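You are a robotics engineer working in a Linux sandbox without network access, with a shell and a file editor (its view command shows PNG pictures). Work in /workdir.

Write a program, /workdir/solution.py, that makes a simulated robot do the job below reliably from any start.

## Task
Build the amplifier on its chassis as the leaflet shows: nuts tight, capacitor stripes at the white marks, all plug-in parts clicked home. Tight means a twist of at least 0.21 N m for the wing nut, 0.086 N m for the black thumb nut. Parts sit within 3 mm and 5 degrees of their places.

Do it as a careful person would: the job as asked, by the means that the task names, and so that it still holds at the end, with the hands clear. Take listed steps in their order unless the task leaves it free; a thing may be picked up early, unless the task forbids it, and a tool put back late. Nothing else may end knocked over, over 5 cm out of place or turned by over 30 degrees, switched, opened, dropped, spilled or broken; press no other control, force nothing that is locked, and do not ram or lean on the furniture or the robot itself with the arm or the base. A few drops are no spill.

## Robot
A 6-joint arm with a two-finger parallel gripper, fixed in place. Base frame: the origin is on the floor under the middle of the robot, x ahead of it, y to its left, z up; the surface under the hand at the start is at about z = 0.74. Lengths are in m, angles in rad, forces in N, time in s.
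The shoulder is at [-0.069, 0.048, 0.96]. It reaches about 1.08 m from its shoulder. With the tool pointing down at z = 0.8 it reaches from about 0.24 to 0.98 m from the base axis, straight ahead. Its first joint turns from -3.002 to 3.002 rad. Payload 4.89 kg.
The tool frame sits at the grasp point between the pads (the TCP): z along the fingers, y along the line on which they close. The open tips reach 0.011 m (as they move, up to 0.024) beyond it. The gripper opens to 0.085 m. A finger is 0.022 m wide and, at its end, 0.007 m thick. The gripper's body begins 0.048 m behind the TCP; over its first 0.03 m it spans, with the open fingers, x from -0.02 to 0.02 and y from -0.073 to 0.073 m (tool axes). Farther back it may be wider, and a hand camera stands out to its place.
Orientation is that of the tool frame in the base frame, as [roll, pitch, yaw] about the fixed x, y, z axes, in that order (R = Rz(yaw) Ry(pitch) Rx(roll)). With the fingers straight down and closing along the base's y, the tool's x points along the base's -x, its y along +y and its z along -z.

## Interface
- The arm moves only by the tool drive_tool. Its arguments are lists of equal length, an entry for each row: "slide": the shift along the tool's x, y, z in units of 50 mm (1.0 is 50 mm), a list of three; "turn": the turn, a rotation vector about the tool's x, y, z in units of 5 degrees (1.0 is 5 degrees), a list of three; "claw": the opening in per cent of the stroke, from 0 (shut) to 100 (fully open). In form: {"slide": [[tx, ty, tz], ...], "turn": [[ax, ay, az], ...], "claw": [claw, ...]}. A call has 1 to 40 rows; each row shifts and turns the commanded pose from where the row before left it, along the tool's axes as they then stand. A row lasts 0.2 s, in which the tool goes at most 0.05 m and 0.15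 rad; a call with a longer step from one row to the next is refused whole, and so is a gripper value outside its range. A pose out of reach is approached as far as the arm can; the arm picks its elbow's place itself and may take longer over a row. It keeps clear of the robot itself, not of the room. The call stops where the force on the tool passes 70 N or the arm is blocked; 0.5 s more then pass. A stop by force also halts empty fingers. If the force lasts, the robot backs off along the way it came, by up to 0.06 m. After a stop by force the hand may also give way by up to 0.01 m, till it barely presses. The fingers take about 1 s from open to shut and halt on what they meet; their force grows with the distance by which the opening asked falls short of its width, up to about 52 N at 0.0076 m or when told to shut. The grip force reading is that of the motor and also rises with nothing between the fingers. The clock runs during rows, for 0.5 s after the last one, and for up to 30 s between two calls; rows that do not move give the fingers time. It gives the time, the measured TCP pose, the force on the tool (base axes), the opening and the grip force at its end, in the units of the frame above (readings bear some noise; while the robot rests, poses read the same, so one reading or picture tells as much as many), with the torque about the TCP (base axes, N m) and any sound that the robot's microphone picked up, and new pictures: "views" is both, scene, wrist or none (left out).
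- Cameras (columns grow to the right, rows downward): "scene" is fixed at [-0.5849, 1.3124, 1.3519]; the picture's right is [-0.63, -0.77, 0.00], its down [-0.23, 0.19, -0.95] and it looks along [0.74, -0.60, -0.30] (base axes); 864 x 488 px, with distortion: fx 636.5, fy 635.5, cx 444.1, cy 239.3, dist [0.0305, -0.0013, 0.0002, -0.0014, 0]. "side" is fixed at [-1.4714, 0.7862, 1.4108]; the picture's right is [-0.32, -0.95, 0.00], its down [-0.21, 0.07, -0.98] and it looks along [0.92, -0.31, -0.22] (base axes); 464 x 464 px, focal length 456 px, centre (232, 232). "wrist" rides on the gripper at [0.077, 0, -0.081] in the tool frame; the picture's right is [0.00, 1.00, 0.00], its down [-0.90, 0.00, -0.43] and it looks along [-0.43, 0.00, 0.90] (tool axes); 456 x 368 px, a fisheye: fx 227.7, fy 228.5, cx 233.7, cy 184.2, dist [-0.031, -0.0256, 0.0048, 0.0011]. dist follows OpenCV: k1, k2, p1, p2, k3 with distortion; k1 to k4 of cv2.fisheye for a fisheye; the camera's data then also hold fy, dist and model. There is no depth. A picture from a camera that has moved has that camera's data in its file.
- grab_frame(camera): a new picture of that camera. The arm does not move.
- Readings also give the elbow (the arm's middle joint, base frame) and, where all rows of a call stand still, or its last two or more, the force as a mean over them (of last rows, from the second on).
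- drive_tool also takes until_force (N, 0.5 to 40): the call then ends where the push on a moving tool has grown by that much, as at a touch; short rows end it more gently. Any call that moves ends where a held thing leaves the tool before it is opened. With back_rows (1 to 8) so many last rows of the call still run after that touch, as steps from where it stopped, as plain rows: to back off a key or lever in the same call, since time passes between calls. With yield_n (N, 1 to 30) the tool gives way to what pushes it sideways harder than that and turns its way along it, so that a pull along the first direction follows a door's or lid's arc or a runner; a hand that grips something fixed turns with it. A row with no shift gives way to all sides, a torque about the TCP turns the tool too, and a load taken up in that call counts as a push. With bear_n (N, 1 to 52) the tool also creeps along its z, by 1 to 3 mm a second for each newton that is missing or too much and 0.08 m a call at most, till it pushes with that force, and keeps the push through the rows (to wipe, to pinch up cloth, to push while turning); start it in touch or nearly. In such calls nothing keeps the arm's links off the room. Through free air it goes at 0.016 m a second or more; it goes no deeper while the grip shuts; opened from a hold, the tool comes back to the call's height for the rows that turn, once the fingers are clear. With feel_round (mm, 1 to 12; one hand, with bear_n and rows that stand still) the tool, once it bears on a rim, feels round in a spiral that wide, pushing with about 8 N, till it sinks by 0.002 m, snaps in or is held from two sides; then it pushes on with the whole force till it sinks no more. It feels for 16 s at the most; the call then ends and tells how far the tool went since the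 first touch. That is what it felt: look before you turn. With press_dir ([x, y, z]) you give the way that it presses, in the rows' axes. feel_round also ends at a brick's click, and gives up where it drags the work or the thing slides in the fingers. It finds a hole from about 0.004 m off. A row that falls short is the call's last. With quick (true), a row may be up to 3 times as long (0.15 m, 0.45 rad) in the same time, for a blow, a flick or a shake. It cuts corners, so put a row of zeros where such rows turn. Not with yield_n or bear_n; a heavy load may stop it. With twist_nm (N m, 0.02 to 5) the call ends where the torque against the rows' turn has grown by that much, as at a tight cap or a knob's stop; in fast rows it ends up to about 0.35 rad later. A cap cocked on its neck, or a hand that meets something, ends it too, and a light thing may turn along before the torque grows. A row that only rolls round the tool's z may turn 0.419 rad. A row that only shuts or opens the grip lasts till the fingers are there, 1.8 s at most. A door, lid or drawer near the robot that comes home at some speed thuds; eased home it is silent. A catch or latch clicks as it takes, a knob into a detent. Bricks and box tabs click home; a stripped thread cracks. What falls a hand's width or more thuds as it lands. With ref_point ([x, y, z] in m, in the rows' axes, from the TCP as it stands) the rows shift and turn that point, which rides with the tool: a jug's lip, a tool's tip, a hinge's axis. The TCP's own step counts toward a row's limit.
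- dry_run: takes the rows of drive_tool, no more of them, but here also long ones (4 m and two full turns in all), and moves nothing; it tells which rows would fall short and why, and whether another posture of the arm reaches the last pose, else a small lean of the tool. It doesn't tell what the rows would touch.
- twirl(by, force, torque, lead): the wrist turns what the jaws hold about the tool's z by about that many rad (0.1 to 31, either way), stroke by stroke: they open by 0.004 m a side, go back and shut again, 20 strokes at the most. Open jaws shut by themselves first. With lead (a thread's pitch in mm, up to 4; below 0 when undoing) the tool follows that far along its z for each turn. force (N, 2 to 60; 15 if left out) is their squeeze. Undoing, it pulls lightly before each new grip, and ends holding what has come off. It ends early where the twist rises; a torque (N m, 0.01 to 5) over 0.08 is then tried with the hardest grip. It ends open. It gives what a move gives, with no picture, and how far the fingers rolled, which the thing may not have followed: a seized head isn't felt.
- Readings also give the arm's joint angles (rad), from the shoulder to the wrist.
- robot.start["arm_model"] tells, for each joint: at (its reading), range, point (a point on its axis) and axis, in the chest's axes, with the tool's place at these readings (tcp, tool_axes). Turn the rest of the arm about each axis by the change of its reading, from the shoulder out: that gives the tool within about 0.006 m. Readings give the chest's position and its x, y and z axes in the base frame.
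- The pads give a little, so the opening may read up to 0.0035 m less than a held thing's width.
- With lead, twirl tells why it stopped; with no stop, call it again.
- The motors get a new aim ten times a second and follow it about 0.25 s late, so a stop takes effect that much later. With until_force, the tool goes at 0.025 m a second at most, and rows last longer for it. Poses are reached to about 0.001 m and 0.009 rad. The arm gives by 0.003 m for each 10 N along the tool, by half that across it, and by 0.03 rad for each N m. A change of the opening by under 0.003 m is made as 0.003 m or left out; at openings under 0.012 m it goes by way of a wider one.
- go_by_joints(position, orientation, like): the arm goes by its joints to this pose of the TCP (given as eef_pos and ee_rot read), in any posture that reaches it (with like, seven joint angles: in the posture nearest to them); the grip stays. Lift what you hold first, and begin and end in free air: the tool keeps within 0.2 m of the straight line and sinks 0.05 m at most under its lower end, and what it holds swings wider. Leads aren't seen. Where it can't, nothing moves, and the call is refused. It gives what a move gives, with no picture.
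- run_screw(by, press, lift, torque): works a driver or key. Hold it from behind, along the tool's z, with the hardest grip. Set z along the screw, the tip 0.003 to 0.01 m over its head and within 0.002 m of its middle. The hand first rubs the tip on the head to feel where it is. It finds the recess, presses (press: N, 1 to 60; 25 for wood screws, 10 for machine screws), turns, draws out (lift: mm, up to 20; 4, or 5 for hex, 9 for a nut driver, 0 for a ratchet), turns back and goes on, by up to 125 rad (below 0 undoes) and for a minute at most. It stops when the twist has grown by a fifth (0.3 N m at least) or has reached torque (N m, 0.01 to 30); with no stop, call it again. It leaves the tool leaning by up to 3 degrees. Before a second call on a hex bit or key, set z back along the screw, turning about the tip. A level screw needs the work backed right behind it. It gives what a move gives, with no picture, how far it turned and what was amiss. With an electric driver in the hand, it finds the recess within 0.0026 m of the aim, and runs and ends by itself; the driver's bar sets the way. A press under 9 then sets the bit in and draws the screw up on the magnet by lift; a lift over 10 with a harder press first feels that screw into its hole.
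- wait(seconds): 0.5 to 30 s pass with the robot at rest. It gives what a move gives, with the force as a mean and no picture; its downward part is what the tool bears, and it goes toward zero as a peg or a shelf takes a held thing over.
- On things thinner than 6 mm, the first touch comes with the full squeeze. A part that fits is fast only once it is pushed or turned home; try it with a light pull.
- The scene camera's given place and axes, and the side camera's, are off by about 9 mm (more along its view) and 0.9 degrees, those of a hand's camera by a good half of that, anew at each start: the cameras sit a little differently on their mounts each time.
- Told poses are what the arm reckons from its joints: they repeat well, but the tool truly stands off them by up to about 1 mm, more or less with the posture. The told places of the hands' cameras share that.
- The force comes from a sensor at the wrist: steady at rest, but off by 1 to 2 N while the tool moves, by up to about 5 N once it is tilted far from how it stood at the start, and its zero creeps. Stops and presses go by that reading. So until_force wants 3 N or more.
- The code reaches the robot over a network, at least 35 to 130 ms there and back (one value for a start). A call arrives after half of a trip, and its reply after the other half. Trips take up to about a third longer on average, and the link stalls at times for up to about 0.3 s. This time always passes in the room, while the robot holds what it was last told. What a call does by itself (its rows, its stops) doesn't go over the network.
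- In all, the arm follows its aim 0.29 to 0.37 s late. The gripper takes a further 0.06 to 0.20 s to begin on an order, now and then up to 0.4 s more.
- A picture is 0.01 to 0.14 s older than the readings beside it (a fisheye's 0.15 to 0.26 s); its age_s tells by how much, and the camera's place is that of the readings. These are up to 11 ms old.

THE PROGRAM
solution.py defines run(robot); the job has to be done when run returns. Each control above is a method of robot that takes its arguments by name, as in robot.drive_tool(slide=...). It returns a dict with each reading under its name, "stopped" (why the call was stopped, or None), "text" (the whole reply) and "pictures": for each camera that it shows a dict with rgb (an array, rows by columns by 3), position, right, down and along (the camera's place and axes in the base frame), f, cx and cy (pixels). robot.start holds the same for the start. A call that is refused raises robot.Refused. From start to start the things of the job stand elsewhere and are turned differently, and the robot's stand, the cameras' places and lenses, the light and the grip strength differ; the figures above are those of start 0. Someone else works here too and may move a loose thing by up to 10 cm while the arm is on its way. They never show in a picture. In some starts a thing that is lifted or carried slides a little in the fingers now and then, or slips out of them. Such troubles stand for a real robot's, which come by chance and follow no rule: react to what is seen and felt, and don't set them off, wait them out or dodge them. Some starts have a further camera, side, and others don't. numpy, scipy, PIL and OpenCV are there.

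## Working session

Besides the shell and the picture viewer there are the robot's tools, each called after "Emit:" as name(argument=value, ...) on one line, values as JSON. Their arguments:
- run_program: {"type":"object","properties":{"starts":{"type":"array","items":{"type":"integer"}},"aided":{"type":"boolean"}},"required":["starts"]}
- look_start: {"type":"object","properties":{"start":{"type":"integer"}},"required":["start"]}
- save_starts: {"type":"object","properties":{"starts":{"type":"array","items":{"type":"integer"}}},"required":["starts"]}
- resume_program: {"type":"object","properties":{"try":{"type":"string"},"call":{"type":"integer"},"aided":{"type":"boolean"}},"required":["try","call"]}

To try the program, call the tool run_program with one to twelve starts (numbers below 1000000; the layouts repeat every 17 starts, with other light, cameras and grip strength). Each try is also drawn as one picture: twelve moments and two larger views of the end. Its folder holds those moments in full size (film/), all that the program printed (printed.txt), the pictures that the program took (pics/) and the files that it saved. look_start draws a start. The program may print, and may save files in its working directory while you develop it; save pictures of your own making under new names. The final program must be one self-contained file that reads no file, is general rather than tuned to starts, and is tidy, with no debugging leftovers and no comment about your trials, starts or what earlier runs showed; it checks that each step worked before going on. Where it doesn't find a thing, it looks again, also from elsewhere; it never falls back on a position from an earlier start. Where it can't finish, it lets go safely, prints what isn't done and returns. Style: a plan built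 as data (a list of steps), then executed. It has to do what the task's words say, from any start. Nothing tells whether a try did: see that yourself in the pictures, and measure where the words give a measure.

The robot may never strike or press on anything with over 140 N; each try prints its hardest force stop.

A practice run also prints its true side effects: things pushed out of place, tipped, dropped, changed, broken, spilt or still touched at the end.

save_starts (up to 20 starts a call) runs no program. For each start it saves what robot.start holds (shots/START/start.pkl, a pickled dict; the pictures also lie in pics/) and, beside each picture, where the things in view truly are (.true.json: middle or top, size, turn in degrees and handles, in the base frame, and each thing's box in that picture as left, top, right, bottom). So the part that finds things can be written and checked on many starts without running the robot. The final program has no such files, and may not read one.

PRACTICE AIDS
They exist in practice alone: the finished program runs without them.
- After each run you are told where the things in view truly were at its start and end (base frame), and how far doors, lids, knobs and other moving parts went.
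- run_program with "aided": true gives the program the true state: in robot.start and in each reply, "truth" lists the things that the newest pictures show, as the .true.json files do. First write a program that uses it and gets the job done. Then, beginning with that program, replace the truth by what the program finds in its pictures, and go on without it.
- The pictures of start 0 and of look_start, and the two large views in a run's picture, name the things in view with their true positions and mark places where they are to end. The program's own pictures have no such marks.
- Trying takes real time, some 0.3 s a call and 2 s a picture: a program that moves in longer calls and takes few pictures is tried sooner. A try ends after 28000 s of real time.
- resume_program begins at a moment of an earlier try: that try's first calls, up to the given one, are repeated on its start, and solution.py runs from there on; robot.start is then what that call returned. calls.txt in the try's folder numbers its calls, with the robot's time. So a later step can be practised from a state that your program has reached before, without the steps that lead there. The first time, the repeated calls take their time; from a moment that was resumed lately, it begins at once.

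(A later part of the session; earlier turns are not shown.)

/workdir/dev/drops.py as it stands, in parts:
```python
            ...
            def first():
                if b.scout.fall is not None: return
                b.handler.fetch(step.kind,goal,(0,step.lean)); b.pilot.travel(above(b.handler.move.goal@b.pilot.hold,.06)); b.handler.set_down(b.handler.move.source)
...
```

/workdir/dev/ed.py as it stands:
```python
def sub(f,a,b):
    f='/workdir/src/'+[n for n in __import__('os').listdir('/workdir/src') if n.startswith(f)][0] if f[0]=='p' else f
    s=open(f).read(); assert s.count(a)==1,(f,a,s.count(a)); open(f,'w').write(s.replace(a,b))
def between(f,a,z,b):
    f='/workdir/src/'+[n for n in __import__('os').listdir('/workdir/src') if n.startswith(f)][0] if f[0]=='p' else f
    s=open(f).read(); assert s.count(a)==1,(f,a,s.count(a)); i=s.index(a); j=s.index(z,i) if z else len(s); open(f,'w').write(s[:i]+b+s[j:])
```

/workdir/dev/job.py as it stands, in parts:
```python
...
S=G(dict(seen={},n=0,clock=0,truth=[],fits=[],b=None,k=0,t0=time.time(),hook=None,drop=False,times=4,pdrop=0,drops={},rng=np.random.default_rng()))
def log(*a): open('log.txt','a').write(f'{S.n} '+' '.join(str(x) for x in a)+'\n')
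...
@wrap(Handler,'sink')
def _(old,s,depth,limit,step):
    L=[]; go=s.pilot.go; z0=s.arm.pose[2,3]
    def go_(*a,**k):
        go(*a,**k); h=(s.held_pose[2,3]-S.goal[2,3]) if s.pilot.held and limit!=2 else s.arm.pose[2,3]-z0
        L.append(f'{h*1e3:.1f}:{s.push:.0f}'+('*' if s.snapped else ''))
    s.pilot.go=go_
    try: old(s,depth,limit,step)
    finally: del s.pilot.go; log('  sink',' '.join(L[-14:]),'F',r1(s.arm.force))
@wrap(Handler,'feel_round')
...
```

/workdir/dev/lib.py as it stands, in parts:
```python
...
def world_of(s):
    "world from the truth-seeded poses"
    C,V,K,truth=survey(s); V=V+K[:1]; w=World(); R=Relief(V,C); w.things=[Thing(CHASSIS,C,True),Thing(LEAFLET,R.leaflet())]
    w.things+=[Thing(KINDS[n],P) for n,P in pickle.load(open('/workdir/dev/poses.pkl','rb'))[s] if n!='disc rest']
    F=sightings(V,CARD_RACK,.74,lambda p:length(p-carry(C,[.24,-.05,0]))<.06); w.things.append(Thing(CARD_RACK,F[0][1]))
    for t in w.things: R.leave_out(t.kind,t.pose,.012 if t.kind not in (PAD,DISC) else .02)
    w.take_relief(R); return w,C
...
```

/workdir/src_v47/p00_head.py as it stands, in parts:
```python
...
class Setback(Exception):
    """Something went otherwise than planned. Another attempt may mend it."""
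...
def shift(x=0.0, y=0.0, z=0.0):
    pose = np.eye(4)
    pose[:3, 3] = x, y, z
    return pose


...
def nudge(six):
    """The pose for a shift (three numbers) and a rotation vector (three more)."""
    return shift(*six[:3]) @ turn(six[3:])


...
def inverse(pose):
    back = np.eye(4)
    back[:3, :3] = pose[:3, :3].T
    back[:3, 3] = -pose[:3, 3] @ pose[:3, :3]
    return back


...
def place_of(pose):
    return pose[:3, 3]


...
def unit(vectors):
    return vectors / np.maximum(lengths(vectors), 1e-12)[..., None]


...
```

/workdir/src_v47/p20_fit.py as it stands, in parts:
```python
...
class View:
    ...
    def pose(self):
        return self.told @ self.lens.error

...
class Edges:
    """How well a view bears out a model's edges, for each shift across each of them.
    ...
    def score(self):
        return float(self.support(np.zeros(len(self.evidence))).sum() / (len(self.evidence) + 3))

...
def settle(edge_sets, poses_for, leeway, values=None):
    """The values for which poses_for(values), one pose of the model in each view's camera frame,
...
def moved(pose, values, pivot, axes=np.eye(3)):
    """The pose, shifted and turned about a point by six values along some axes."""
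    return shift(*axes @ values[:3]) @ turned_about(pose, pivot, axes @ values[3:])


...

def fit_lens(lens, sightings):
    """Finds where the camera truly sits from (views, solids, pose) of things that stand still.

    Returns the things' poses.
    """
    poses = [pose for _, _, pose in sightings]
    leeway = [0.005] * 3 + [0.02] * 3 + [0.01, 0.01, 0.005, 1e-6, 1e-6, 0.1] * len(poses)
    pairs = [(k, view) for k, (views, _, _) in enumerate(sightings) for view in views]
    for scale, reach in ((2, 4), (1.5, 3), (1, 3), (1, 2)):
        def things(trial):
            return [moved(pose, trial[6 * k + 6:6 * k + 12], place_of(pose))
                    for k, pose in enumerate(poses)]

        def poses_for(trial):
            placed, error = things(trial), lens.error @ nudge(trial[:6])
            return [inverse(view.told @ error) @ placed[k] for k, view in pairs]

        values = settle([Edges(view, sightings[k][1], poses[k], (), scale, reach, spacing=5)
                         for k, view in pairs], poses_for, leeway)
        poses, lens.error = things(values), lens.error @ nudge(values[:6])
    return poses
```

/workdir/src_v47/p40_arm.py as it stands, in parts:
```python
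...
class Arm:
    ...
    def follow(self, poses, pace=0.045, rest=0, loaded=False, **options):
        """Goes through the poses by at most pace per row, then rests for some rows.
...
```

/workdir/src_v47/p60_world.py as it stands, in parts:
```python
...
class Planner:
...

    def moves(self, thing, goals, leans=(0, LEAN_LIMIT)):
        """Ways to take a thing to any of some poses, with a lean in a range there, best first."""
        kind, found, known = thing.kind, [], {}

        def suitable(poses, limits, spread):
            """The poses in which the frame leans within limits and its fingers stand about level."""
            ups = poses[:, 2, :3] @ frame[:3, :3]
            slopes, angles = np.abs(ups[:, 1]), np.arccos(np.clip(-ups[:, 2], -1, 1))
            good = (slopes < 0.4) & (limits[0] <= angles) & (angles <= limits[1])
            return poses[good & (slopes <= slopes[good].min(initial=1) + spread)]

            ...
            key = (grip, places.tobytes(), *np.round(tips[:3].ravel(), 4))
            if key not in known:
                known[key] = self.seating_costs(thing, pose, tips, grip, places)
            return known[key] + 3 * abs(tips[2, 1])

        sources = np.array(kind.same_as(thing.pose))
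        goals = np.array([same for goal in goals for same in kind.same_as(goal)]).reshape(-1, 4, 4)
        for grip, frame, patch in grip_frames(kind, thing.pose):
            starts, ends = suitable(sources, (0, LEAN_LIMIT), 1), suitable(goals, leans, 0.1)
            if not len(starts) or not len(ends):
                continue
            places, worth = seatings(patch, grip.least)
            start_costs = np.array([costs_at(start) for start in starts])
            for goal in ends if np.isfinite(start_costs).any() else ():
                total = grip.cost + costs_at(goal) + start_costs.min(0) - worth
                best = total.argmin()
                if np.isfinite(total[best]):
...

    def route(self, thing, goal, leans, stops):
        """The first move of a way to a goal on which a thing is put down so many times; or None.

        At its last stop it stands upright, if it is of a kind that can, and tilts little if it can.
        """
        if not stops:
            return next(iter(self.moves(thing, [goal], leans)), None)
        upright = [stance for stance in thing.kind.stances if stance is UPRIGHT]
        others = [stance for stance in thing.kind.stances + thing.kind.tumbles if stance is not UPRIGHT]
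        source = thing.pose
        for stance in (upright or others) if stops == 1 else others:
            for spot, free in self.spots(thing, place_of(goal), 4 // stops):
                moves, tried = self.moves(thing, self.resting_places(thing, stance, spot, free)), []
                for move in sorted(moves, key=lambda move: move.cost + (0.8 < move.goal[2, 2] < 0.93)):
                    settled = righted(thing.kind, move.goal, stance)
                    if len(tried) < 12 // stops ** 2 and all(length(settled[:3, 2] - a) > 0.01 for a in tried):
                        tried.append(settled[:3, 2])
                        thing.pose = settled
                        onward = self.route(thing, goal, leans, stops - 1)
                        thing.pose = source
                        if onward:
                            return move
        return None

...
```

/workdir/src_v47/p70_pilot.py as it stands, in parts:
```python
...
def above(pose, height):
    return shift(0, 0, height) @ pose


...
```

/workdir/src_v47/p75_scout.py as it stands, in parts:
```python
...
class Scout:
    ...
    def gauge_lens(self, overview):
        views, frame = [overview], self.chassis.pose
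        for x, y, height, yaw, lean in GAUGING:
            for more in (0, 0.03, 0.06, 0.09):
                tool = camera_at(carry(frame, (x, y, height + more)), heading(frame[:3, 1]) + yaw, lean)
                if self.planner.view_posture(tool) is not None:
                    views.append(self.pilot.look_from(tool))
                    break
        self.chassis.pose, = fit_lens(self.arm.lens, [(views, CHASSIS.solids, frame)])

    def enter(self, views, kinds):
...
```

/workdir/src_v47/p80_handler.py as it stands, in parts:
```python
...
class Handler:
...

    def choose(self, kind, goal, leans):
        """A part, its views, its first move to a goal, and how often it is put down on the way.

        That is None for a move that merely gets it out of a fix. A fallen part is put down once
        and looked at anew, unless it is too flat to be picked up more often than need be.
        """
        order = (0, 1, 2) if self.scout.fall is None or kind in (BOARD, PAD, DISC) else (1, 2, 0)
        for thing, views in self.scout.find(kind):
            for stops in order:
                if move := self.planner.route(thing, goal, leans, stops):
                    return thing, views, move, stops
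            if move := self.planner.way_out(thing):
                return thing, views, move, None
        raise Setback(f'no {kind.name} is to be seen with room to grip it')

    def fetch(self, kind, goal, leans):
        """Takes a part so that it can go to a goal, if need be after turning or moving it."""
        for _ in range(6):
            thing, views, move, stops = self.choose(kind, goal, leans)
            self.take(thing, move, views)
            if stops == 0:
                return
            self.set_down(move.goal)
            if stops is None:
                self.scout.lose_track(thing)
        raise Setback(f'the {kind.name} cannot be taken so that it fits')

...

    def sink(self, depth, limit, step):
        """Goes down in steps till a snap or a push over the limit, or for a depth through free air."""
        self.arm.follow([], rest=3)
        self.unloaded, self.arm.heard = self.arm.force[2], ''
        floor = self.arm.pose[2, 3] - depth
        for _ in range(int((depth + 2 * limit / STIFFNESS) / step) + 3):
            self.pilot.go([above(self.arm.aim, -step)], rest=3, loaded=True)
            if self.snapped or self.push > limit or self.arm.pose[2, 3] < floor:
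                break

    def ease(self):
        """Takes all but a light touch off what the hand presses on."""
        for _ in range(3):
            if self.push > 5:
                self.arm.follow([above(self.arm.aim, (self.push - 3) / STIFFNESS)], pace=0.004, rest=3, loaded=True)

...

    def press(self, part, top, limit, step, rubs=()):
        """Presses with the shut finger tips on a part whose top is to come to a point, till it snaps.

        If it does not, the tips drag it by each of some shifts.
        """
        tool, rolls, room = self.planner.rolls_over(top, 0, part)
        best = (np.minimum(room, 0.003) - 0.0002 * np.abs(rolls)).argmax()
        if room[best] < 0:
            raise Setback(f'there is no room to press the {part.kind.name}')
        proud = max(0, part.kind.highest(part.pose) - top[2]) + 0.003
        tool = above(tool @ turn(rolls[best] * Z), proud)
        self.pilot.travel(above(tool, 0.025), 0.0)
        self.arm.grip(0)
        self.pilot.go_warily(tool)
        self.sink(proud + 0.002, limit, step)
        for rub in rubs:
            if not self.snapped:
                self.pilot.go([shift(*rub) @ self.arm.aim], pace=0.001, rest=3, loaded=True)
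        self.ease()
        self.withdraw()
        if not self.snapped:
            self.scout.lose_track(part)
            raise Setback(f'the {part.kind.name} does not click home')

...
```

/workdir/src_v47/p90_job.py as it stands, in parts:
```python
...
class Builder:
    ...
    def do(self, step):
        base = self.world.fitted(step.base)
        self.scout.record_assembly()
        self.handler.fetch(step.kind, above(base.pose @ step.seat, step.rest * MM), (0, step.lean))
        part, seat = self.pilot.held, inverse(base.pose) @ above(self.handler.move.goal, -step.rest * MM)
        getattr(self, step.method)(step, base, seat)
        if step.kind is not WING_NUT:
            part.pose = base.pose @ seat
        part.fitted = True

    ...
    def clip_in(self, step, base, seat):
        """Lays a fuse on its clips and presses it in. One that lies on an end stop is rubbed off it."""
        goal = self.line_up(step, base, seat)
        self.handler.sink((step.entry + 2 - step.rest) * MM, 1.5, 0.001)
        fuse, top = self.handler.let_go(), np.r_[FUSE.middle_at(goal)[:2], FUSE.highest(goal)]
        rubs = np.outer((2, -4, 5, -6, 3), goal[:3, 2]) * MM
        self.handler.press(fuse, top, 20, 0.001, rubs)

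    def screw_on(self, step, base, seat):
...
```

```bash
cd /workdir; cat > /tmp/e1.py <<'EOF'
import sys; sys.path.insert(0,'/workdir/dev')
from ed import *
# A
sub('p20',"for scale, reach in ((2, 4), (1.5, 3), (1, 3), (1, 2)):","for scale, reach in ((6, 5), (4, 5), (3, 4), (2, 4), (1.5, 3), (1, 3), (1, 2)):")
sub('p75',"""        self.chassis.pose, = fit_lens(self.arm.lens, [(views, CHASSIS.solids, frame)])
""","""        self.chassis.pose = fit_lens(self.arm.lens, views, CHASSIS.solids, frame)
        if np.median([Edges(view, CHASSIS.solids, self.chassis.pose).score() for view in views]) < 0.35:
            self.arm.lens.error = np.eye(4)
            raise Setback('the views of the chassis do not agree')
""")
between('p20',"def fit_lens(",None,'''def fit_lens(lens, views, solids, pose):
    """Finds where the camera truly sits from views of a thing that stands still. Returns its pose."""
    def poses_for(trial):
        placed, error = moved(pose, trial[6:], place_of(pose)), lens.error @ nudge(trial[:6])
        return [inverse(view.told @ error) @ placed for view in views]

    leeway = [0.005] * 3 + [0.02] * 3 + [0.01, 0.01, 0.005, 1e-6, 1e-6, 0.1]
    for scale, reach in ((6, 5), (4, 5), (3, 4), (2, 4), (1.5, 3), (1, 3), (1, 2)):
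        edges = [Edges(view, solids, pose, (), scale, reach, spacing=5) for view in views]
        values = settle(edges, poses_for, leeway)
        pose, lens.error = moved(pose, values[6:], place_of(pose)), lens.error @ nudge(values[:6])
    return pose
''')
# B
sub('p60','''    def moves(self, thing, goals, leans=(0, LEAN_LIMIT)):
        """Ways to take a thing to any of some poses, with a lean in a range there, best first."""''',
'''    def moves(self, thing, goals, lean=LEAN_LIMIT, sight=-math.pi / 2):
        """Ways to take a thing to any of some poses, best first. There, the tool leans by so much at
        most, and the camera looks down on the fingers at the angle of sight at least."""''')
sub('p60','''        def suitable(poses, limits, spread):
            """The poses in which the frame leans within limits and its fingers stand about level."""
            ups = poses[:, 2, :3] @ frame[:3, :3]
            slopes, angles = np.abs(ups[:, 1]), np.arccos(np.clip(-ups[:, 2], -1, 1))
            good = (slopes < 0.4) & (limits[0] <= angles) & (angles <= limits[1])
''','''        def suitable(poses, spread, most_lean, least_sight):
            """The poses in which the frame keeps to both limits and its fingers stand about level."""
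            ups = poses[:, 2, :3] @ frame[:3, :3]
            slopes, sights = np.abs(ups[:, 1]), ups @ unit(place_of(CAMERA_IN_TOOL))
            good = (slopes < 0.4) & (-ups[:, 2] >= math.cos(most_lean)) & (sights >= math.sin(least_sight))
''')
sub('p60',"starts, ends = suitable(sources, (0, LEAN_LIMIT), 1), suitable(goals, leans, 0.1)","starts, ends = suitable(sources, 1, LEAN_LIMIT, -math.pi / 2), suitable(goals, 0.1, lean, sight)")
sub('p60',"def route(self, thing, goal, leans, stops):","def route(self, thing, goal, lean, stops):")
sub('p60',"self.moves(thing, [goal], leans)","self.moves(thing, [goal], lean, 10 * DEG)")
sub('p60',"self.route(thing, goal, leans, stops - 1)","self.route(thing, goal, lean, stops - 1)")
sub('p80',"def choose(self, kind, goal, leans):","def choose(self, kind, goal, lean):")
sub('p80',"self.planner.route(thing, goal, leans, stops)","self.planner.route(thing, goal, lean, stops)")
sub('p80',"def fetch(self, kind, goal, leans):","def fetch(self, kind, goal, lean):")
sub('p80',"self.choose(kind, goal, leans)","self.choose(kind, goal, lean)")
sub('p90',"(0, step.lean))","step.lean)")
# C
between('p80',"    def sink(self","    def ease(",'''    def sink(self, depth, limit, step, sway=()):
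        """Goes down in steps till a snap or a push over the limit, or for a depth through free air.

        Once in touch, each step goes by way of the shifts in sway.
        """
        self.arm.follow([], rest=3)
        self.unloaded, self.arm.heard = self.arm.force[2], ''
        floor = self.arm.pose[2, 3] - depth
        for _ in range(int((depth + 2 * limit / STIFFNESS) / step) + 3):
            lower = above(self.arm.aim, -step)
            detour = [shift(*aside) @ lower for aside in sway if self.push > 1.5]
            self.pilot.go([*detour, lower], rest=3, loaded=True)
            if self.snapped or self.push > limit or self.arm.pose[2, 3] < floor:
                break

''')
sub('p80','''    def press(self, part, top, limit, step, rubs=()):
        """Presses with the shut finger tips on a part whose top is to come to a point, till it snaps.

        If it does not, the tips drag it by each of some shifts.
        """
''','''    def press(self, part, top, limit, step, sway=()):
        """Presses with the shut finger tips on a part whose top is to come to a point, till it snaps."""
''')
sub('p80','''        self.sink(proud + 0.002, limit, step)
        for rub in rubs:
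            if not self.snapped:
                self.pilot.go([shift(*rub) @ self.arm.aim], pace=0.001, rest=3, loaded=True)
''','''        self.sink(proud + 0.002, limit, step, sway)
''')
sub('p90','''        """Lays a fuse on its clips and presses it in. One that lies on an end stop is rubbed off it."""''','''        """Lays a fuse on its clips and presses it in, swaying along it to get it between its end stops."""''')
sub('p90','''        rubs = np.outer((2, -4, 5, -6, 3), goal[:3, 2]) * MM
        self.handler.press(fuse, top, 20, 0.001, rubs)
''','''        self.handler.press(fuse, top, 20, 0.0005, np.outer((1, 1, -1, -1), goal[:3, 2]) * 0.0015)
''')
EOF
python /tmp/e1.py; grep -n "fit_lens" -r src dev/*.py | cut -c1-150
cat > solution.py <<'EOF'
import sys; sys.path.insert(0,'/workdir/dev')
import job
from job import *
def run(robot):
    rng=np.random.default_rng()
    offs=rng.permutation([1,-1])*rng.choice([0.9,1.3],2)
    P=[PLAN[4],PLAN[7],PLAN[8]]
    for s,o in zip(P[1:],offs): s.seat=shift(o*MM,0,0)@s.seat
    PLAN[:]=P; log('OFFS',offs); S.times=1
    job.run(robot,upto=3)
EOF
cat dev/st.py; python -c "
import sys; sys.path.insert(0,'dev'); import job"
```

```text
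src/p20_fit.py:269:def fit_lens(lens, views, solids, pose):
src/p75_scout.py:125:        self.chassis.pose = fit_lens(self.arm.lens, views, CHASSIS.solids, frame)
dev/exp.py:27:    C,=fit_lens(a.lens,[(V,CHASSIS.solids,C)]); print('mount',as_six(a.lens.error),'chassis',as_six(C),[round(Edges(v,CHASSIS.solids,C).
from lib import *
def state(path):
    class U(pickle.Unpickler):
        def persistent_load(s,i): return None if i=='robot' else KINDS[i]
    return shim(U(open(path,"rb")).load()[0])
import glob,re
def views_of(r):
    lens=pickle.load(open(r+'lens.pkl','rb')); L=[l.split() for l in open(r+'views.txt')]
    F=sorted(glob.glob(r+'pics/*_wrist.png'),key=lambda f:int(f.split('/')[-1].split('_')[0]))[1:]
    assert len(F)>=len(L),(len(F),len(L))
    return {int(n):(f,float(g)) for (n,g),f in zip(L,F)},lens
def show(m): return None if m is None else f'c{m.cost:.2f} {lean_of(m.source@m.hold)/DEG:.0f}/{lean_of(m.goal@m.hold)/DEG:.0f} w{m.width*1e3:.0f} tip {np.round(carry(m.hold,[0,0,tip_depth(m.width)])*1e3,1).tolist()}'
```

Emit:
run_program(starts=[100,97,1,2], aided=true)

```text
start 100: the program ran to its end; ended at 229 s after 106 calls; force stops 0; side effects: none; picture: runs/051_start100/film.png
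truly, at the start (base frame, m): rubber pad middle [0.185, 0.609, 0.762], turned -41.0 degrees; ring transformer middle [0.261, 0.787, 0.755], turned 78.0 degrees; clamp disc middle [0.242, 0.673, 0.762], turned -41.0 degrees; green main board middle [0.862, 0.278, 0.753], turned 36.0 degrees; wing nut middle [0.413, 0.607, 0.746], turned 8.0 degrees; black thumb nut middle [0.13, 0.555, 0.748], turned -15.0 degrees; black thumb nut middle [0.157, 0.713, 0.748], turned -172.0 degrees; yellow fuse cover middle [0.686, 0.186, 0.749], turned -51.0 degrees; blue relay middle [0.059, 0.477, 0.746], turned 30.0 degrees; striped capacitor middle [0.38, 0.13, 0.752], turned 136.0 degrees; striped capacitor middle [0.588, 0.054, 0.752], turned 65.0 degrees; red amplifier card middle [0.597, 0.44, 0.747], turned -85.0 degrees; red amplifier card middle [0.723, 0.386, 0.747], turned -145.0 degrees; blue control board middle [0.535, 0.482, 0.755], turned 144.0 degrees; grey ribbed knob middle [0.5, 0.12, 0.748], turned 61.0 degrees; grey ribbed knob middle [0.612, 0.317, 0.748], turned -100.0 degrees
truly, at the end (base frame, m): rubber pad middle [0.185, 0.609, 0.762], turned -41.0 degrees; ring transformer middle [0.261, 0.787, 0.755], turned 78.0 degrees; clamp disc middle [0.242, 0.673, 0.762], turned -41.0 degrees; green main board middle [0.45, 0.383, 0.773], turned -45.0 degrees; wing nut middle [0.413, 0.607, 0.746], turned 8.0 degrees; black thumb nut middle [0.13, 0.555, 0.748], turned -15.0 degrees; black thumb nut middle [0.157, 0.713, 0.748], turned -172.0 degrees; white ceramic fuse middle [0.391, 0.416, 0.777], turned -45.0 degrees; yellow fuse cover middle [0.686, 0.186, 0.749], turned -51.0 degrees; blue relay middle [0.059, 0.477, 0.746], turned 30.0 degrees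; striped capacitor middle [0.38, 0.13, 0.752], turned 136.0 degrees; striped capacitor middle [0.588, 0.054, 0.752], turned 65.0 degrees; red amplifier card middle [0.597, 0.44, 0.747], turned -85.0 degrees; red amplifier card middle [0.723, 0.386, 0.747], turned -145.0 degrees; blue control board middle [0.535, 0.482, 0.755], turned 144.0 degrees; grey ribbed knob middle [0.5, 0.12, 0.748], turned 61.0 degrees
106 CRASH
tattr(cls,name); setattr(cls,name,lambda s,*a,**k:f(old,s,*a,**k))
                                                            ~^^^^^^^^^^^^^^
  File "/workdir/dev/job.py", line 104, in _
    log('  PRESS'); r=old(s,*a); log('  pressed',r); return r
                      ~~~^^^^^^
  File "/workdir/src/p80_handler.py", line 179, in press
    self.sink(proud + 0.002, limit, step, sway)
    ~~~~~~~~~^^^^^^^^^^^^^^^^^^^^^^^^^^^^^^^^^^
  File "/workdir/dev/job.py", line 38, in <lambda>
    old=getattr(cls,name); setattr(cls,name,lambda s,*a,**k:f(old,s,*a,**k))
                                                            ~^^^^^^^^^^^^^^
TypeError: _() takes 5 positional arguments but 6 were given

start 97: the program ran to its end; ended at 230 s after 106 calls; force stops 0; side effects: none; picture: runs/051_start97/film.png
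truly, at the start (base frame, m): rubber pad middle [0.112, 0.638, 0.762], turned -59.0 degrees; ring transformer middle [0.263, 0.284, 0.755], turned 4.0 degrees; clamp disc middle [0.185, 0.683, 0.762], turned -59.0 degrees; green main board middle [0.795, 0.31, 0.753], turned -138.0 degrees; wing nut middle [0.406, 0.635, 0.746], turned 20.0 degrees; black thumb nut middle [0.211, 0.613, 0.748], turned 51.0 degrees; black thumb nut middle [0.268, 0.642, 0.748], turned -63.0 degrees; yellow fuse cover middle [0.733, 0.069, 0.749], turned -32.0 degrees; blue relay middle [0.262, 0.744, 0.746], turned -146.0 degrees; striped capacitor middle [0.518, 0.077, 0.752], turned -62.0 degrees; striped capacitor middle [0.596, 0.1, 0.752], turned 71.0 degrees; red amplifier card middle [0.249, 0.4, 0.747], turned 43.0 degrees; red amplifier card middle [0.681, 0.222, 0.747], turned 6.0 degrees; blue control board middle [0.657, 0.347, 0.755], turned -137.0 degrees; grey ribbed knob middle [0.758, 0.127, 0.748], turned 78.0 degrees; grey ribbed knob middle [0.719, 0.146, 0.748], turned 66.0 degrees
truly, at the end (base frame, m): rubber pad middle [0.112, 0.638, 0.762], turned -59.0 degrees; ring transformer middle [0.263, 0.284, 0.755], turned 4.0 degrees; clamp disc middle [0.185, 0.683, 0.762], turned -59.0 degrees; green main board middle [0.45, 0.383, 0.773], turned -45.0 degrees; wing nut middle [0.406, 0.635, 0.746], turned 20.0 degrees; black thumb nut middle [0.211, 0.613, 0.748], turned 51.0 degrees; black thumb nut middle [0.268, 0.642, 0.748], turned -63.0 degrees; white ceramic fuse middle [0.392, 0.415, 0.777], turned -45.0 degrees; yellow fuse cover middle [0.733, 0.069, 0.749], turned -32.0 degrees; blue relay middle [0.262, 0.744, 0.746], turned -146.0 degrees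; striped capacitor middle [0.518, 0.077, 0.752], turned -62.0 degrees; striped capacitor middle [0.596, 0.1, 0.752], turned 71.0 degrees; red amplifier card middle [0.249, 0.4, 0.747], turned 43.0 degrees; red amplifier card middle [0.681, 0.222, 0.747], turned 6.0 degrees; blue control board middle [0.657, 0.347, 0.755], turned -137.0 degrees; grey ribbed knob middle [0.758, 0.127, 0.748], turned 78.0 degrees
106 CRASH
tattr(cls,name); setattr(cls,name,lambda s,*a,**k:f(old,s,*a,**k))
                                                            ~^^^^^^^^^^^^^^
  File "/workdir/dev/job.py", line 104, in _
    log('  PRESS'); r=old(s,*a); log('  pressed',r); return r
                      ~~~^^^^^^
  File "/workdir/src/p80_handler.py", line 179, in press
    self.sink(proud + 0.002, limit, step, sway)
    ~~~~~~~~~^^^^^^^^^^^^^^^^^^^^^^^^^^^^^^^^^^
  File "/workdir/dev/job.py", line 38, in <lambda>
    old=getattr(cls,name); setattr(cls,name,lambda s,*a,**k:f(old,s,*a,**k))
                                                            ~^^^^^^^^^^^^^^
TypeError: _() takes 5 positional arguments but 6 were given

start 1: the program ran to its end; ended at 228 s after 105 calls; force stops 0; side effects: none; picture: runs/051_start1/film.png
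truly, at the start (base frame, m): rubber pad middle [0.301, 0.594, 0.762], turned -54.0 degrees; ring transformer middle [0.352, 0.395, 0.755], turned -1.0 degrees; clamp disc middle [0.371, 0.645, 0.762], turned -54.0 degrees; green main board middle [0.985, 0.293, 0.753], turned 98.0 degrees; wing nut middle [0.439, 0.622, 0.746], turned 25.0 degrees; black thumb nut middle [0.286, 0.523, 0.748], turned -171.0 degrees; black thumb nut middle [0.188, 0.499, 0.748], turned -159.0 degrees; white ceramic fuse middle [0.726, 0.066, 0.753], turned -48.0 degrees; white ceramic fuse middle [0.75, 0.087, 0.753], turned -48.0 degrees; yellow fuse cover middle [0.556, 0.229, 0.749], turned 11.0 degrees; blue relay middle [0.371, 0.539, 0.746], turned 98.0 degrees; striped capacitor middle [0.768, 0.152, 0.752], turned 40.0 degrees; striped capacitor middle [0.784, 0.216, 0.752], turned -96.0 degrees; red amplifier card middle [0.727, 0.266, 0.747], turned 141.0 degrees; red amplifier card middle [0.477, 0.274, 0.747], turned 97.0 degrees; blue control board middle [0.612, -0.007, 0.755], turned -30.0 degrees
truly, at the end (base frame, m): rubber pad middle [0.301, 0.594, 0.762], turned -54.0 degrees; ring transformer middle [0.352, 0.395, 0.755], turned -1.0 degrees; clamp disc middle [0.371, 0.645, 0.762], turned -54.0 degrees; green main board middle [0.591, 0.383, 0.773], turned -45.0 degrees; wing nut middle [0.439, 0.622, 0.746], turned 25.0 degrees; black thumb nut middle [0.286, 0.523, 0.748], turned -171.0 degrees; black thumb nut middle [0.188, 0.499, 0.748], turned -159.0 degrees; white ceramic fuse middle [0.53, 0.417, 0.777], turned -45.0 degrees; yellow fuse cover middle [0.556, 0.229, 0.749], turned 11.0 degrees; blue relay middle [0.371, 0.539, 0.746], turned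 98.0 degrees; striped capacitor middle [0.768, 0.152, 0.752], turned 40.0 degrees; striped capacitor middle [0.784, 0.216, 0.752], turned -96.0 degrees; red amplifier card middle [0.727, 0.266, 0.747], turned 141.0 degrees; red amplifier card middle [0.477, 0.274, 0.747], turned 97.0 degrees; blue control board middle [0.612, -0.007, 0.755], turned -30.0 degrees; amplifier chassis middle [0.562, 0.421, 0.767], turned -45.0 degrees
105 CRASH
tattr(cls,name); setattr(cls,name,lambda s,*a,**k:f(old,s,*a,**k))
                                                            ~^^^^^^^^^^^^^^
  File "/workdir/dev/job.py", line 104, in _
    log('  PRESS'); r=old(s,*a); log('  pressed',r); return r
                      ~~~^^^^^^
  File "/workdir/src/p80_handler.py", line 179, in press
    self.sink(proud + 0.002, limit, step, sway)
    ~~~~~~~~~^^^^^^^^^^^^^^^^^^^^^^^^^^^^^^^^^^
  File "/workdir/dev/job.py", line 38, in <lambda>
    old=getattr(cls,name); setattr(cls,name,lambda s,*a,**k:f(old,s,*a,**k))
                                                            ~^^^^^^^^^^^^^^
TypeError: _() takes 5 positional arguments but 6 were given

start 2: the program ran to its end; ended at 146 s after 56 calls; force stops 0; side effects: none; picture: runs/051_start2/film.png
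truly, at the start (base frame, m): rubber pad middle [0.339, 0.521, 0.762], turned -24.0 degrees; ring transformer middle [0.306, 0.374, 0.755], turned -64.0 degrees; clamp disc middle [0.374, 0.599, 0.762], turned -24.0 degrees; green main board middle [0.936, 0.368, 0.753], turned 166.0 degrees; wing nut middle [0.462, 0.641, 0.746], turned 99.0 degrees; black thumb nut middle [0.249, 0.459, 0.748], turned -46.0 degrees; black thumb nut middle [0.243, 0.522, 0.748], turned 9.0 degrees; yellow fuse cover middle [0.88, 0.181, 0.749], turned 69.0 degrees; blue relay middle [0.288, 0.671, 0.746], turned -2.0 degrees; striped capacitor middle [0.569, -0.028, 0.752], turned 135.0 degrees; striped capacitor middle [0.805, 0.243, 0.76], turned -116.0 degrees; red amplifier card middle [0.407, 0.275, 0.747], turned 64.0 degrees; red amplifier card middle [0.788, 0.089, 0.747], turned 126.0 degrees; blue control board middle [0.725, 0.23, 0.755], turned -69.0 degrees; grey ribbed knob middle [0.854, 0.113, 0.748], turned -167.0 degrees; grey ribbed knob middle [0.919, 0.055, 0.748], turned 167.0 degrees
truly, at the end (base frame, m): rubber pad middle [0.339, 0.521, 0.762], turned -24.0 degrees; ring transformer middle [0.306, 0.374, 0.755], turned -64.0 degrees; clamp disc middle [0.374, 0.599, 0.762], turned -24.0 degrees; green main board middle [0.937, 0.367, 0.753], turned 165.0 degrees; wing nut middle [0.462, 0.641, 0.746], turned 99.0 degrees; black thumb nut middle [0.249, 0.459, 0.748], turned -46.0 degrees; black thumb nut middle [0.243, 0.522, 0.748], turned 9.0 degrees; yellow fuse cover middle [0.88, 0.181, 0.749], turned 69.0 degrees; blue relay middle [0.288, 0.671, 0.746], turned -2.0 degrees; striped capacitor middle [0.569, -0.028, 0.752], turned 135.0 degrees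; striped capacitor middle [0.805, 0.243, 0.76], turned -116.0 degrees; red amplifier card middle [0.407, 0.275, 0.747], turned 64.0 degrees; red amplifier card middle [0.788, 0.089, 0.747], turned 126.0 degrees; blue control board middle [0.725, 0.23, 0.755], turned -69.0 degrees; orange ribbed knob middle [0.762, 0.145, 0.748], turned -105.0 degrees; card rest middle [0.658, 0.175, 0.752], turned -45.0 degrees
54 the arm stopped: stopped in row 4: the held thing left the tool; the commanded p
55 FAILED main board on the studs
56 left: 3 main board on the studs real 117
```

```bash
cd /workdir; python - <<'EOF'
import sys; sys.path.insert(0,'/workdir/dev')
from ed import *
sub('/workdir/dev/job.py',"def _(old,s,depth,limit,step):\n    L=[]","def _(old,s,depth,limit,step,*more):\n    L=[]")
sub('/workdir/dev/job.py',"try: old(s,depth,limit,step)","try: old(s,depth,limit,step,*more)")
sub('/workdir/dev/job.py',"' '.join(L[-14:])","' '.join(L[-22:])")
EOF
sed -i 's/S.times=1/S.times=2/' solution.py; cut -c1-200 runs/051_start2/log.txt; grep -h "take cost" runs/051_start*/log.txt
```

```text
0 OFFS [ 1.3 -0.9]
35 stock 83 s level -0.4 mount [3.6, -2.0, 4.9, -1.4, -2.6, -1.7] [('chassis', 1.0), ('leaflet', 1.0), ('main bo', 0.56), ('rubber ', 0.7), ('clamp d', 0.63), ('ring tr', 0.55), ('fuse co', 0.68), ('c
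35 == main board on the studs clock 72 real 83
45  examine main board->main board merit 0.99 at [302.2, 283.1, 13.0] moved [-0.9, 0.1, -0.0] z [-0.0, 0.0, 1.0]  | true ain board d[1.2, 0.2, -0.4] tilt 0
45  take cost -0.86 lean 30/30 w20 tip [-15.0, -5.5, 8.5]
54   stop: stopped in row 4: the held thing left the tool; the commande [-1.9, 2.0, 1.2] 0.0092
54 !! Setback: the arm stopped: stopped in row 4: the held thing left the tool; the commanded pose is now the measured one.
55 !! FAILED main board on the studs
56 !! left: 3 main board on the studs real 117
45  take cost -0.86 lean 15/15 w20 tip [-15.0, -3.4, 5.2]
81  take cost -0.33 lean 0/0 w32 tip [-1.0, 0.0, 16.0]
45  take cost -0.96 lean 0/0 w20 tip [-15.0, -0.0, 5.0]
82  take cost -0.32 lean 0/0 w32 tip [-1.0, -0.0, 16.0]
45  take cost -0.86 lean 30/30 w20 tip [-15.0, -5.5, 8.5]
45  take cost -0.99 lean 0/0 w20 tip [-15.0, -0.0, 5.0]
81  take cost -0.33 lean 0/0 w32 tip [-1.0, 0.0, 16.0]
```

Emit:
run_program(starts=[100,97,1,2], aided=true)

```text
start 100: the program ran to its end; ended at 768 s after 368 calls; force stops 0; side effects: none; picture: runs/052_start100/film.png
truly, at the start (base frame, m): rubber pad middle [0.185, 0.609, 0.762], turned -41.0 degrees; ring transformer middle [0.261, 0.787, 0.755], turned 78.0 degrees; clamp disc middle [0.242, 0.673, 0.762], turned -41.0 degrees; green main board middle [0.862, 0.278, 0.753], turned 36.0 degrees; wing nut middle [0.413, 0.607, 0.746], turned 8.0 degrees; black thumb nut middle [0.13, 0.555, 0.748], turned -15.0 degrees; black thumb nut middle [0.157, 0.713, 0.748], turned -172.0 degrees; yellow fuse cover middle [0.686, 0.186, 0.749], turned -51.0 degrees; blue relay middle [0.059, 0.477, 0.746], turned 30.0 degrees; striped capacitor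 middle [0.38, 0.13, 0.752], turned 136.0 degrees; striped capacitor middle [0.588, 0.054, 0.752], turned 65.0 degrees; red amplifier card middle [0.597, 0.44, 0.747], turned -85.0 degrees; red amplifier card middle [0.723, 0.386, 0.747], turned -145.0 degrees; blue control board middle [0.535, 0.482, 0.755], turned 144.0 degrees; grey ribbed knob middle [0.5, 0.12, 0.748], turned 61.0 degrees; grey ribbed knob middle [0.612, 0.317, 0.748], turned -100.0 degrees
truly, at the end (base frame, m): rubber pad middle [0.185, 0.609, 0.762], turned -41.0 degrees; ring transformer middle [0.261, 0.787, 0.755], turned 78.0 degrees; clamp disc middle [0.242, 0.673, 0.762], turned -41.0 degrees; green main board middle [0.449, 0.38, 0.782], turned -43.0 degrees; wing nut middle [0.413, 0.607, 0.746], turned 8.0 degrees; black thumb nut middle [0.13, 0.555, 0.748], turned -15.0 degrees; black thumb nut middle [0.157, 0.713, 0.748], turned -172.0 degrees; white ceramic fuse middle [0.176, 0.445, 0.743], turned 61.0 degrees; yellow fuse cover middle [0.686, 0.186, 0.749], turned -51.0 degrees; blue relay middle [0.059, 0.477, 0.746], turned 30.0 degrees; striped capacitor middle [0.38, 0.13, 0.752], turned 136.0 degrees; striped capacitor middle [0.588, 0.054, 0.752], turned 65.0 degrees; red amplifier card middle [0.597, 0.44, 0.747], turned -85.0 degrees; red amplifier card middle [0.723, 0.386, 0.747], turned -145.0 degrees; blue control board middle [0.535, 0.482, 0.755], turned 144.0 degrees; grey ribbed knob middle [0.5, 0.12, 0.748], turned 61.0 degrees
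143 the fuse does not click home.
234 the fuse does not click home.
235 FAILED back fuse
309 the fuse does not click home.
356 the main board is not where it was.
368 FAILED front fuse

start 97: the program ran to its end; ended at 571 s after 286 calls; force stops 0; side effects: none; picture: runs/052_start97/film.png
truly, at the start (base frame, m): rubber pad middle [0.112, 0.638, 0.762], turned -59.0 degrees; ring transformer middle [0.263, 0.284, 0.755], turned 4.0 degrees; clamp disc middle [0.185, 0.683, 0.762], turned -59.0 degrees; green main board middle [0.795, 0.31, 0.753], turned -138.0 degrees; wing nut middle [0.406, 0.635, 0.746], turned 20.0 degrees; black thumb nut middle [0.211, 0.613, 0.748], turned 51.0 degrees; black thumb nut middle [0.268, 0.642, 0.748], turned -63.0 degrees; yellow fuse cover middle [0.733, 0.069, 0.749], turned -32.0 degrees; blue relay middle [0.262, 0.744, 0.746], turned -146.0 degrees; striped capacitor middle [0.518, 0.077, 0.752], turned -62.0 degrees; striped capacitor middle [0.596, 0.1, 0.752], turned 71.0 degrees; red amplifier card middle [0.249, 0.4, 0.747], turned 43.0 degrees; red amplifier card middle [0.681, 0.222, 0.747], turned 6.0 degrees; blue control board middle [0.657, 0.347, 0.755], turned -137.0 degrees; grey ribbed knob middle [0.758, 0.127, 0.748], turned 78.0 degrees; grey ribbed knob middle [0.719, 0.146, 0.748], turned 66.0 degrees
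truly, at the end (base frame, m): rubber pad middle [0.112, 0.638, 0.762], turned -59.0 degrees; ring transformer middle [0.263, 0.284, 0.755], turned 4.0 degrees; clamp disc middle [0.185, 0.683, 0.762], turned -59.0 degrees; green main board middle [0.45, 0.383, 0.773], turned -45.0 degrees; wing nut middle [0.406, 0.635, 0.746], turned 20.0 degrees; black thumb nut middle [0.211, 0.613, 0.748], turned 51.0 degrees; black thumb nut middle [0.268, 0.642, 0.748], turned -63.0 degrees; white ceramic fuse middle [0.39, 0.417, 0.773], turned -45.0 degrees; white ceramic fuse middle [0.376, 0.4, 0.774], turned -45.0 degrees; yellow fuse cover middle [0.733, 0.069, 0.749], turned -32.0 degrees; blue relay middle [0.262, 0.744, 0.746], turned -146.0 degrees; striped capacitor middle [0.518, 0.077, 0.752], turned -62.0 degrees; striped capacitor middle [0.596, 0.1, 0.752], turned 71.0 degrees; red amplifier card middle [0.249, 0.4, 0.747], turned 43.0 degrees; red amplifier card middle [0.681, 0.222, 0.747], turned 6.0 degrees; blue control board middle [0.657, 0.347, 0.755], turned -137.0 degrees
196 the fuse does not click home.
285 the fuse does not click home.
286 FAILED front fuse

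start 1: the program ran to its end; ended at 457 s after 206 calls; force stops 0; side effects: none; picture: runs/052_start1/film.png
truly, at the start (base frame, m): rubber pad middle [0.301, 0.594, 0.762], turned -54.0 degrees; ring transformer middle [0.352, 0.395, 0.755], turned -1.0 degrees; clamp disc middle [0.371, 0.645, 0.762], turned -54.0 degrees; green main board middle [0.985, 0.293, 0.753], turned 98.0 degrees; wing nut middle [0.439, 0.622, 0.746], turned 25.0 degrees; black thumb nut middle [0.286, 0.523, 0.748], turned -171.0 degrees; black thumb nut middle [0.188, 0.499, 0.748], turned -159.0 degrees; white ceramic fuse middle [0.726, 0.066, 0.753], turned -48.0 degrees; white ceramic fuse middle [0.75, 0.087, 0.753], turned -48.0 degrees; yellow fuse cover middle [0.556, 0.229, 0.749], turned 11.0 degrees; blue relay middle [0.371, 0.539, 0.746], turned 98.0 degrees; striped capacitor middle [0.768, 0.152, 0.752], turned 40.0 degrees; striped capacitor middle [0.784, 0.216, 0.752], turned -96.0 degrees; red amplifier card middle [0.727, 0.266, 0.747], turned 141.0 degrees; red amplifier card middle [0.477, 0.274, 0.747], turned 97.0 degrees; blue control board middle [0.612, -0.007, 0.755], turned -30.0 degrees
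truly, at the end (base frame, m): rubber pad middle [0.301, 0.594, 0.762], turned -54.0 degrees; ring transformer middle [0.335, 0.371, 0.755], turned 8.0 degrees; clamp disc middle [0.371, 0.645, 0.762], turned -54.0 degrees; green main board middle [0.547, 0.358, 0.773], turned -35.0 degrees; wing nut middle [0.439, 0.622, 0.746], turned 25.0 degrees; black thumb nut middle [0.286, 0.523, 0.748], turned -171.0 degrees; black thumb nut middle [0.188, 0.499, 0.748], turned -159.0 degrees; white ceramic fuse middle [0.423, 0.326, 0.743], turned 4.0 degrees; yellow fuse cover middle [0.547, 0.217, 0.749], turned 13.0 degrees; blue relay middle [0.371, 0.539, 0.746], turned 98.0 degrees; striped capacitor middle [0.768, 0.152, 0.752], turned 40.0 degrees; striped capacitor middle [0.784, 0.216, 0.752], turned -96.0 degrees; red amplifier card middle [0.727, 0.266, 0.747], turned 141.0 degrees; red amplifier card middle [0.472, 0.269, 0.747], turned 89.0 degrees; blue control board middle [0.612, -0.007, 0.755], turned -30.0 degrees; grey ribbed knob middle [0.868, 0.087, 0.748], turned 3.0 degrees
141 the fuse does not click home.
175 the fingers met something over the fuse.
176 FAILED back fuse
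192 the fingers met something over the fuse.
205 the fingers met something over the fuse.
206 FAILED front fuse

start 2: the program ran to its end; ended at 493 s after 227 calls; force stops 0; side effects: none; picture: runs/052_start2/film.png
truly, at the start (base frame, m): rubber pad middle [0.339, 0.521, 0.762], turned -24.0 degrees; ring transformer middle [0.306, 0.374, 0.755], turned -64.0 degrees; clamp disc middle [0.374, 0.599, 0.762], turned -24.0 degrees; green main board middle [0.936, 0.368, 0.753], turned 166.0 degrees; wing nut middle [0.462, 0.641, 0.746], turned 99.0 degrees; black thumb nut middle [0.249, 0.459, 0.748], turned -46.0 degrees; black thumb nut middle [0.243, 0.522, 0.748], turned 9.0 degrees; yellow fuse cover middle [0.88, 0.181, 0.749], turned 69.0 degrees; blue relay middle [0.288, 0.671, 0.746], turned -2.0 degrees; striped capacitor middle [0.569, -0.028, 0.752], turned 135.0 degrees; striped capacitor middle [0.805, 0.243, 0.76], turned -116.0 degrees; red amplifier card middle [0.407, 0.275, 0.747], turned 64.0 degrees; red amplifier card middle [0.788, 0.089, 0.747], turned 126.0 degrees; blue control board middle [0.725, 0.23, 0.755], turned -69.0 degrees; grey ribbed knob middle [0.854, 0.113, 0.748], turned -167.0 degrees; grey ribbed knob middle [0.919, 0.055, 0.748], turned 167.0 degrees
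truly, at the end (base frame, m): rubber pad middle [0.339, 0.521, 0.762], turned -24.0 degrees; ring transformer middle [0.306, 0.374, 0.755], turned -64.0 degrees; clamp disc middle [0.374, 0.599, 0.762], turned -24.0 degrees; green main board middle [0.556, 0.348, 0.773], turned -45.0 degrees; wing nut middle [0.462, 0.641, 0.746], turned 99.0 degrees; black thumb nut middle [0.249, 0.459, 0.748], turned -46.0 degrees; black thumb nut middle [0.243, 0.522, 0.748], turned 9.0 degrees; white ceramic fuse middle [0.497, 0.381, 0.774], turned -45.0 degrees; white ceramic fuse middle [0.48, 0.366, 0.772], turned -45.0 degrees; yellow fuse cover middle [0.88, 0.181, 0.749], turned 69.0 degrees; blue relay middle [0.288, 0.671, 0.746], turned -2.0 degrees; striped capacitor middle [0.569, -0.028, 0.752], turned 135.0 degrees; striped capacitor middle [0.805, 0.243, 0.76], turned -116.0 degrees; red amplifier card middle [0.407, 0.275, 0.747], turned 64.0 degrees; red amplifier card middle [0.788, 0.089, 0.747], turned 126.0 degrees; blue control board middle [0.765, 0.293, 0.755], turned -68.0 degrees
144 the fuse does not click home.
159 the fuse does not come up in the fingers.
160 FAILED back fuse
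```

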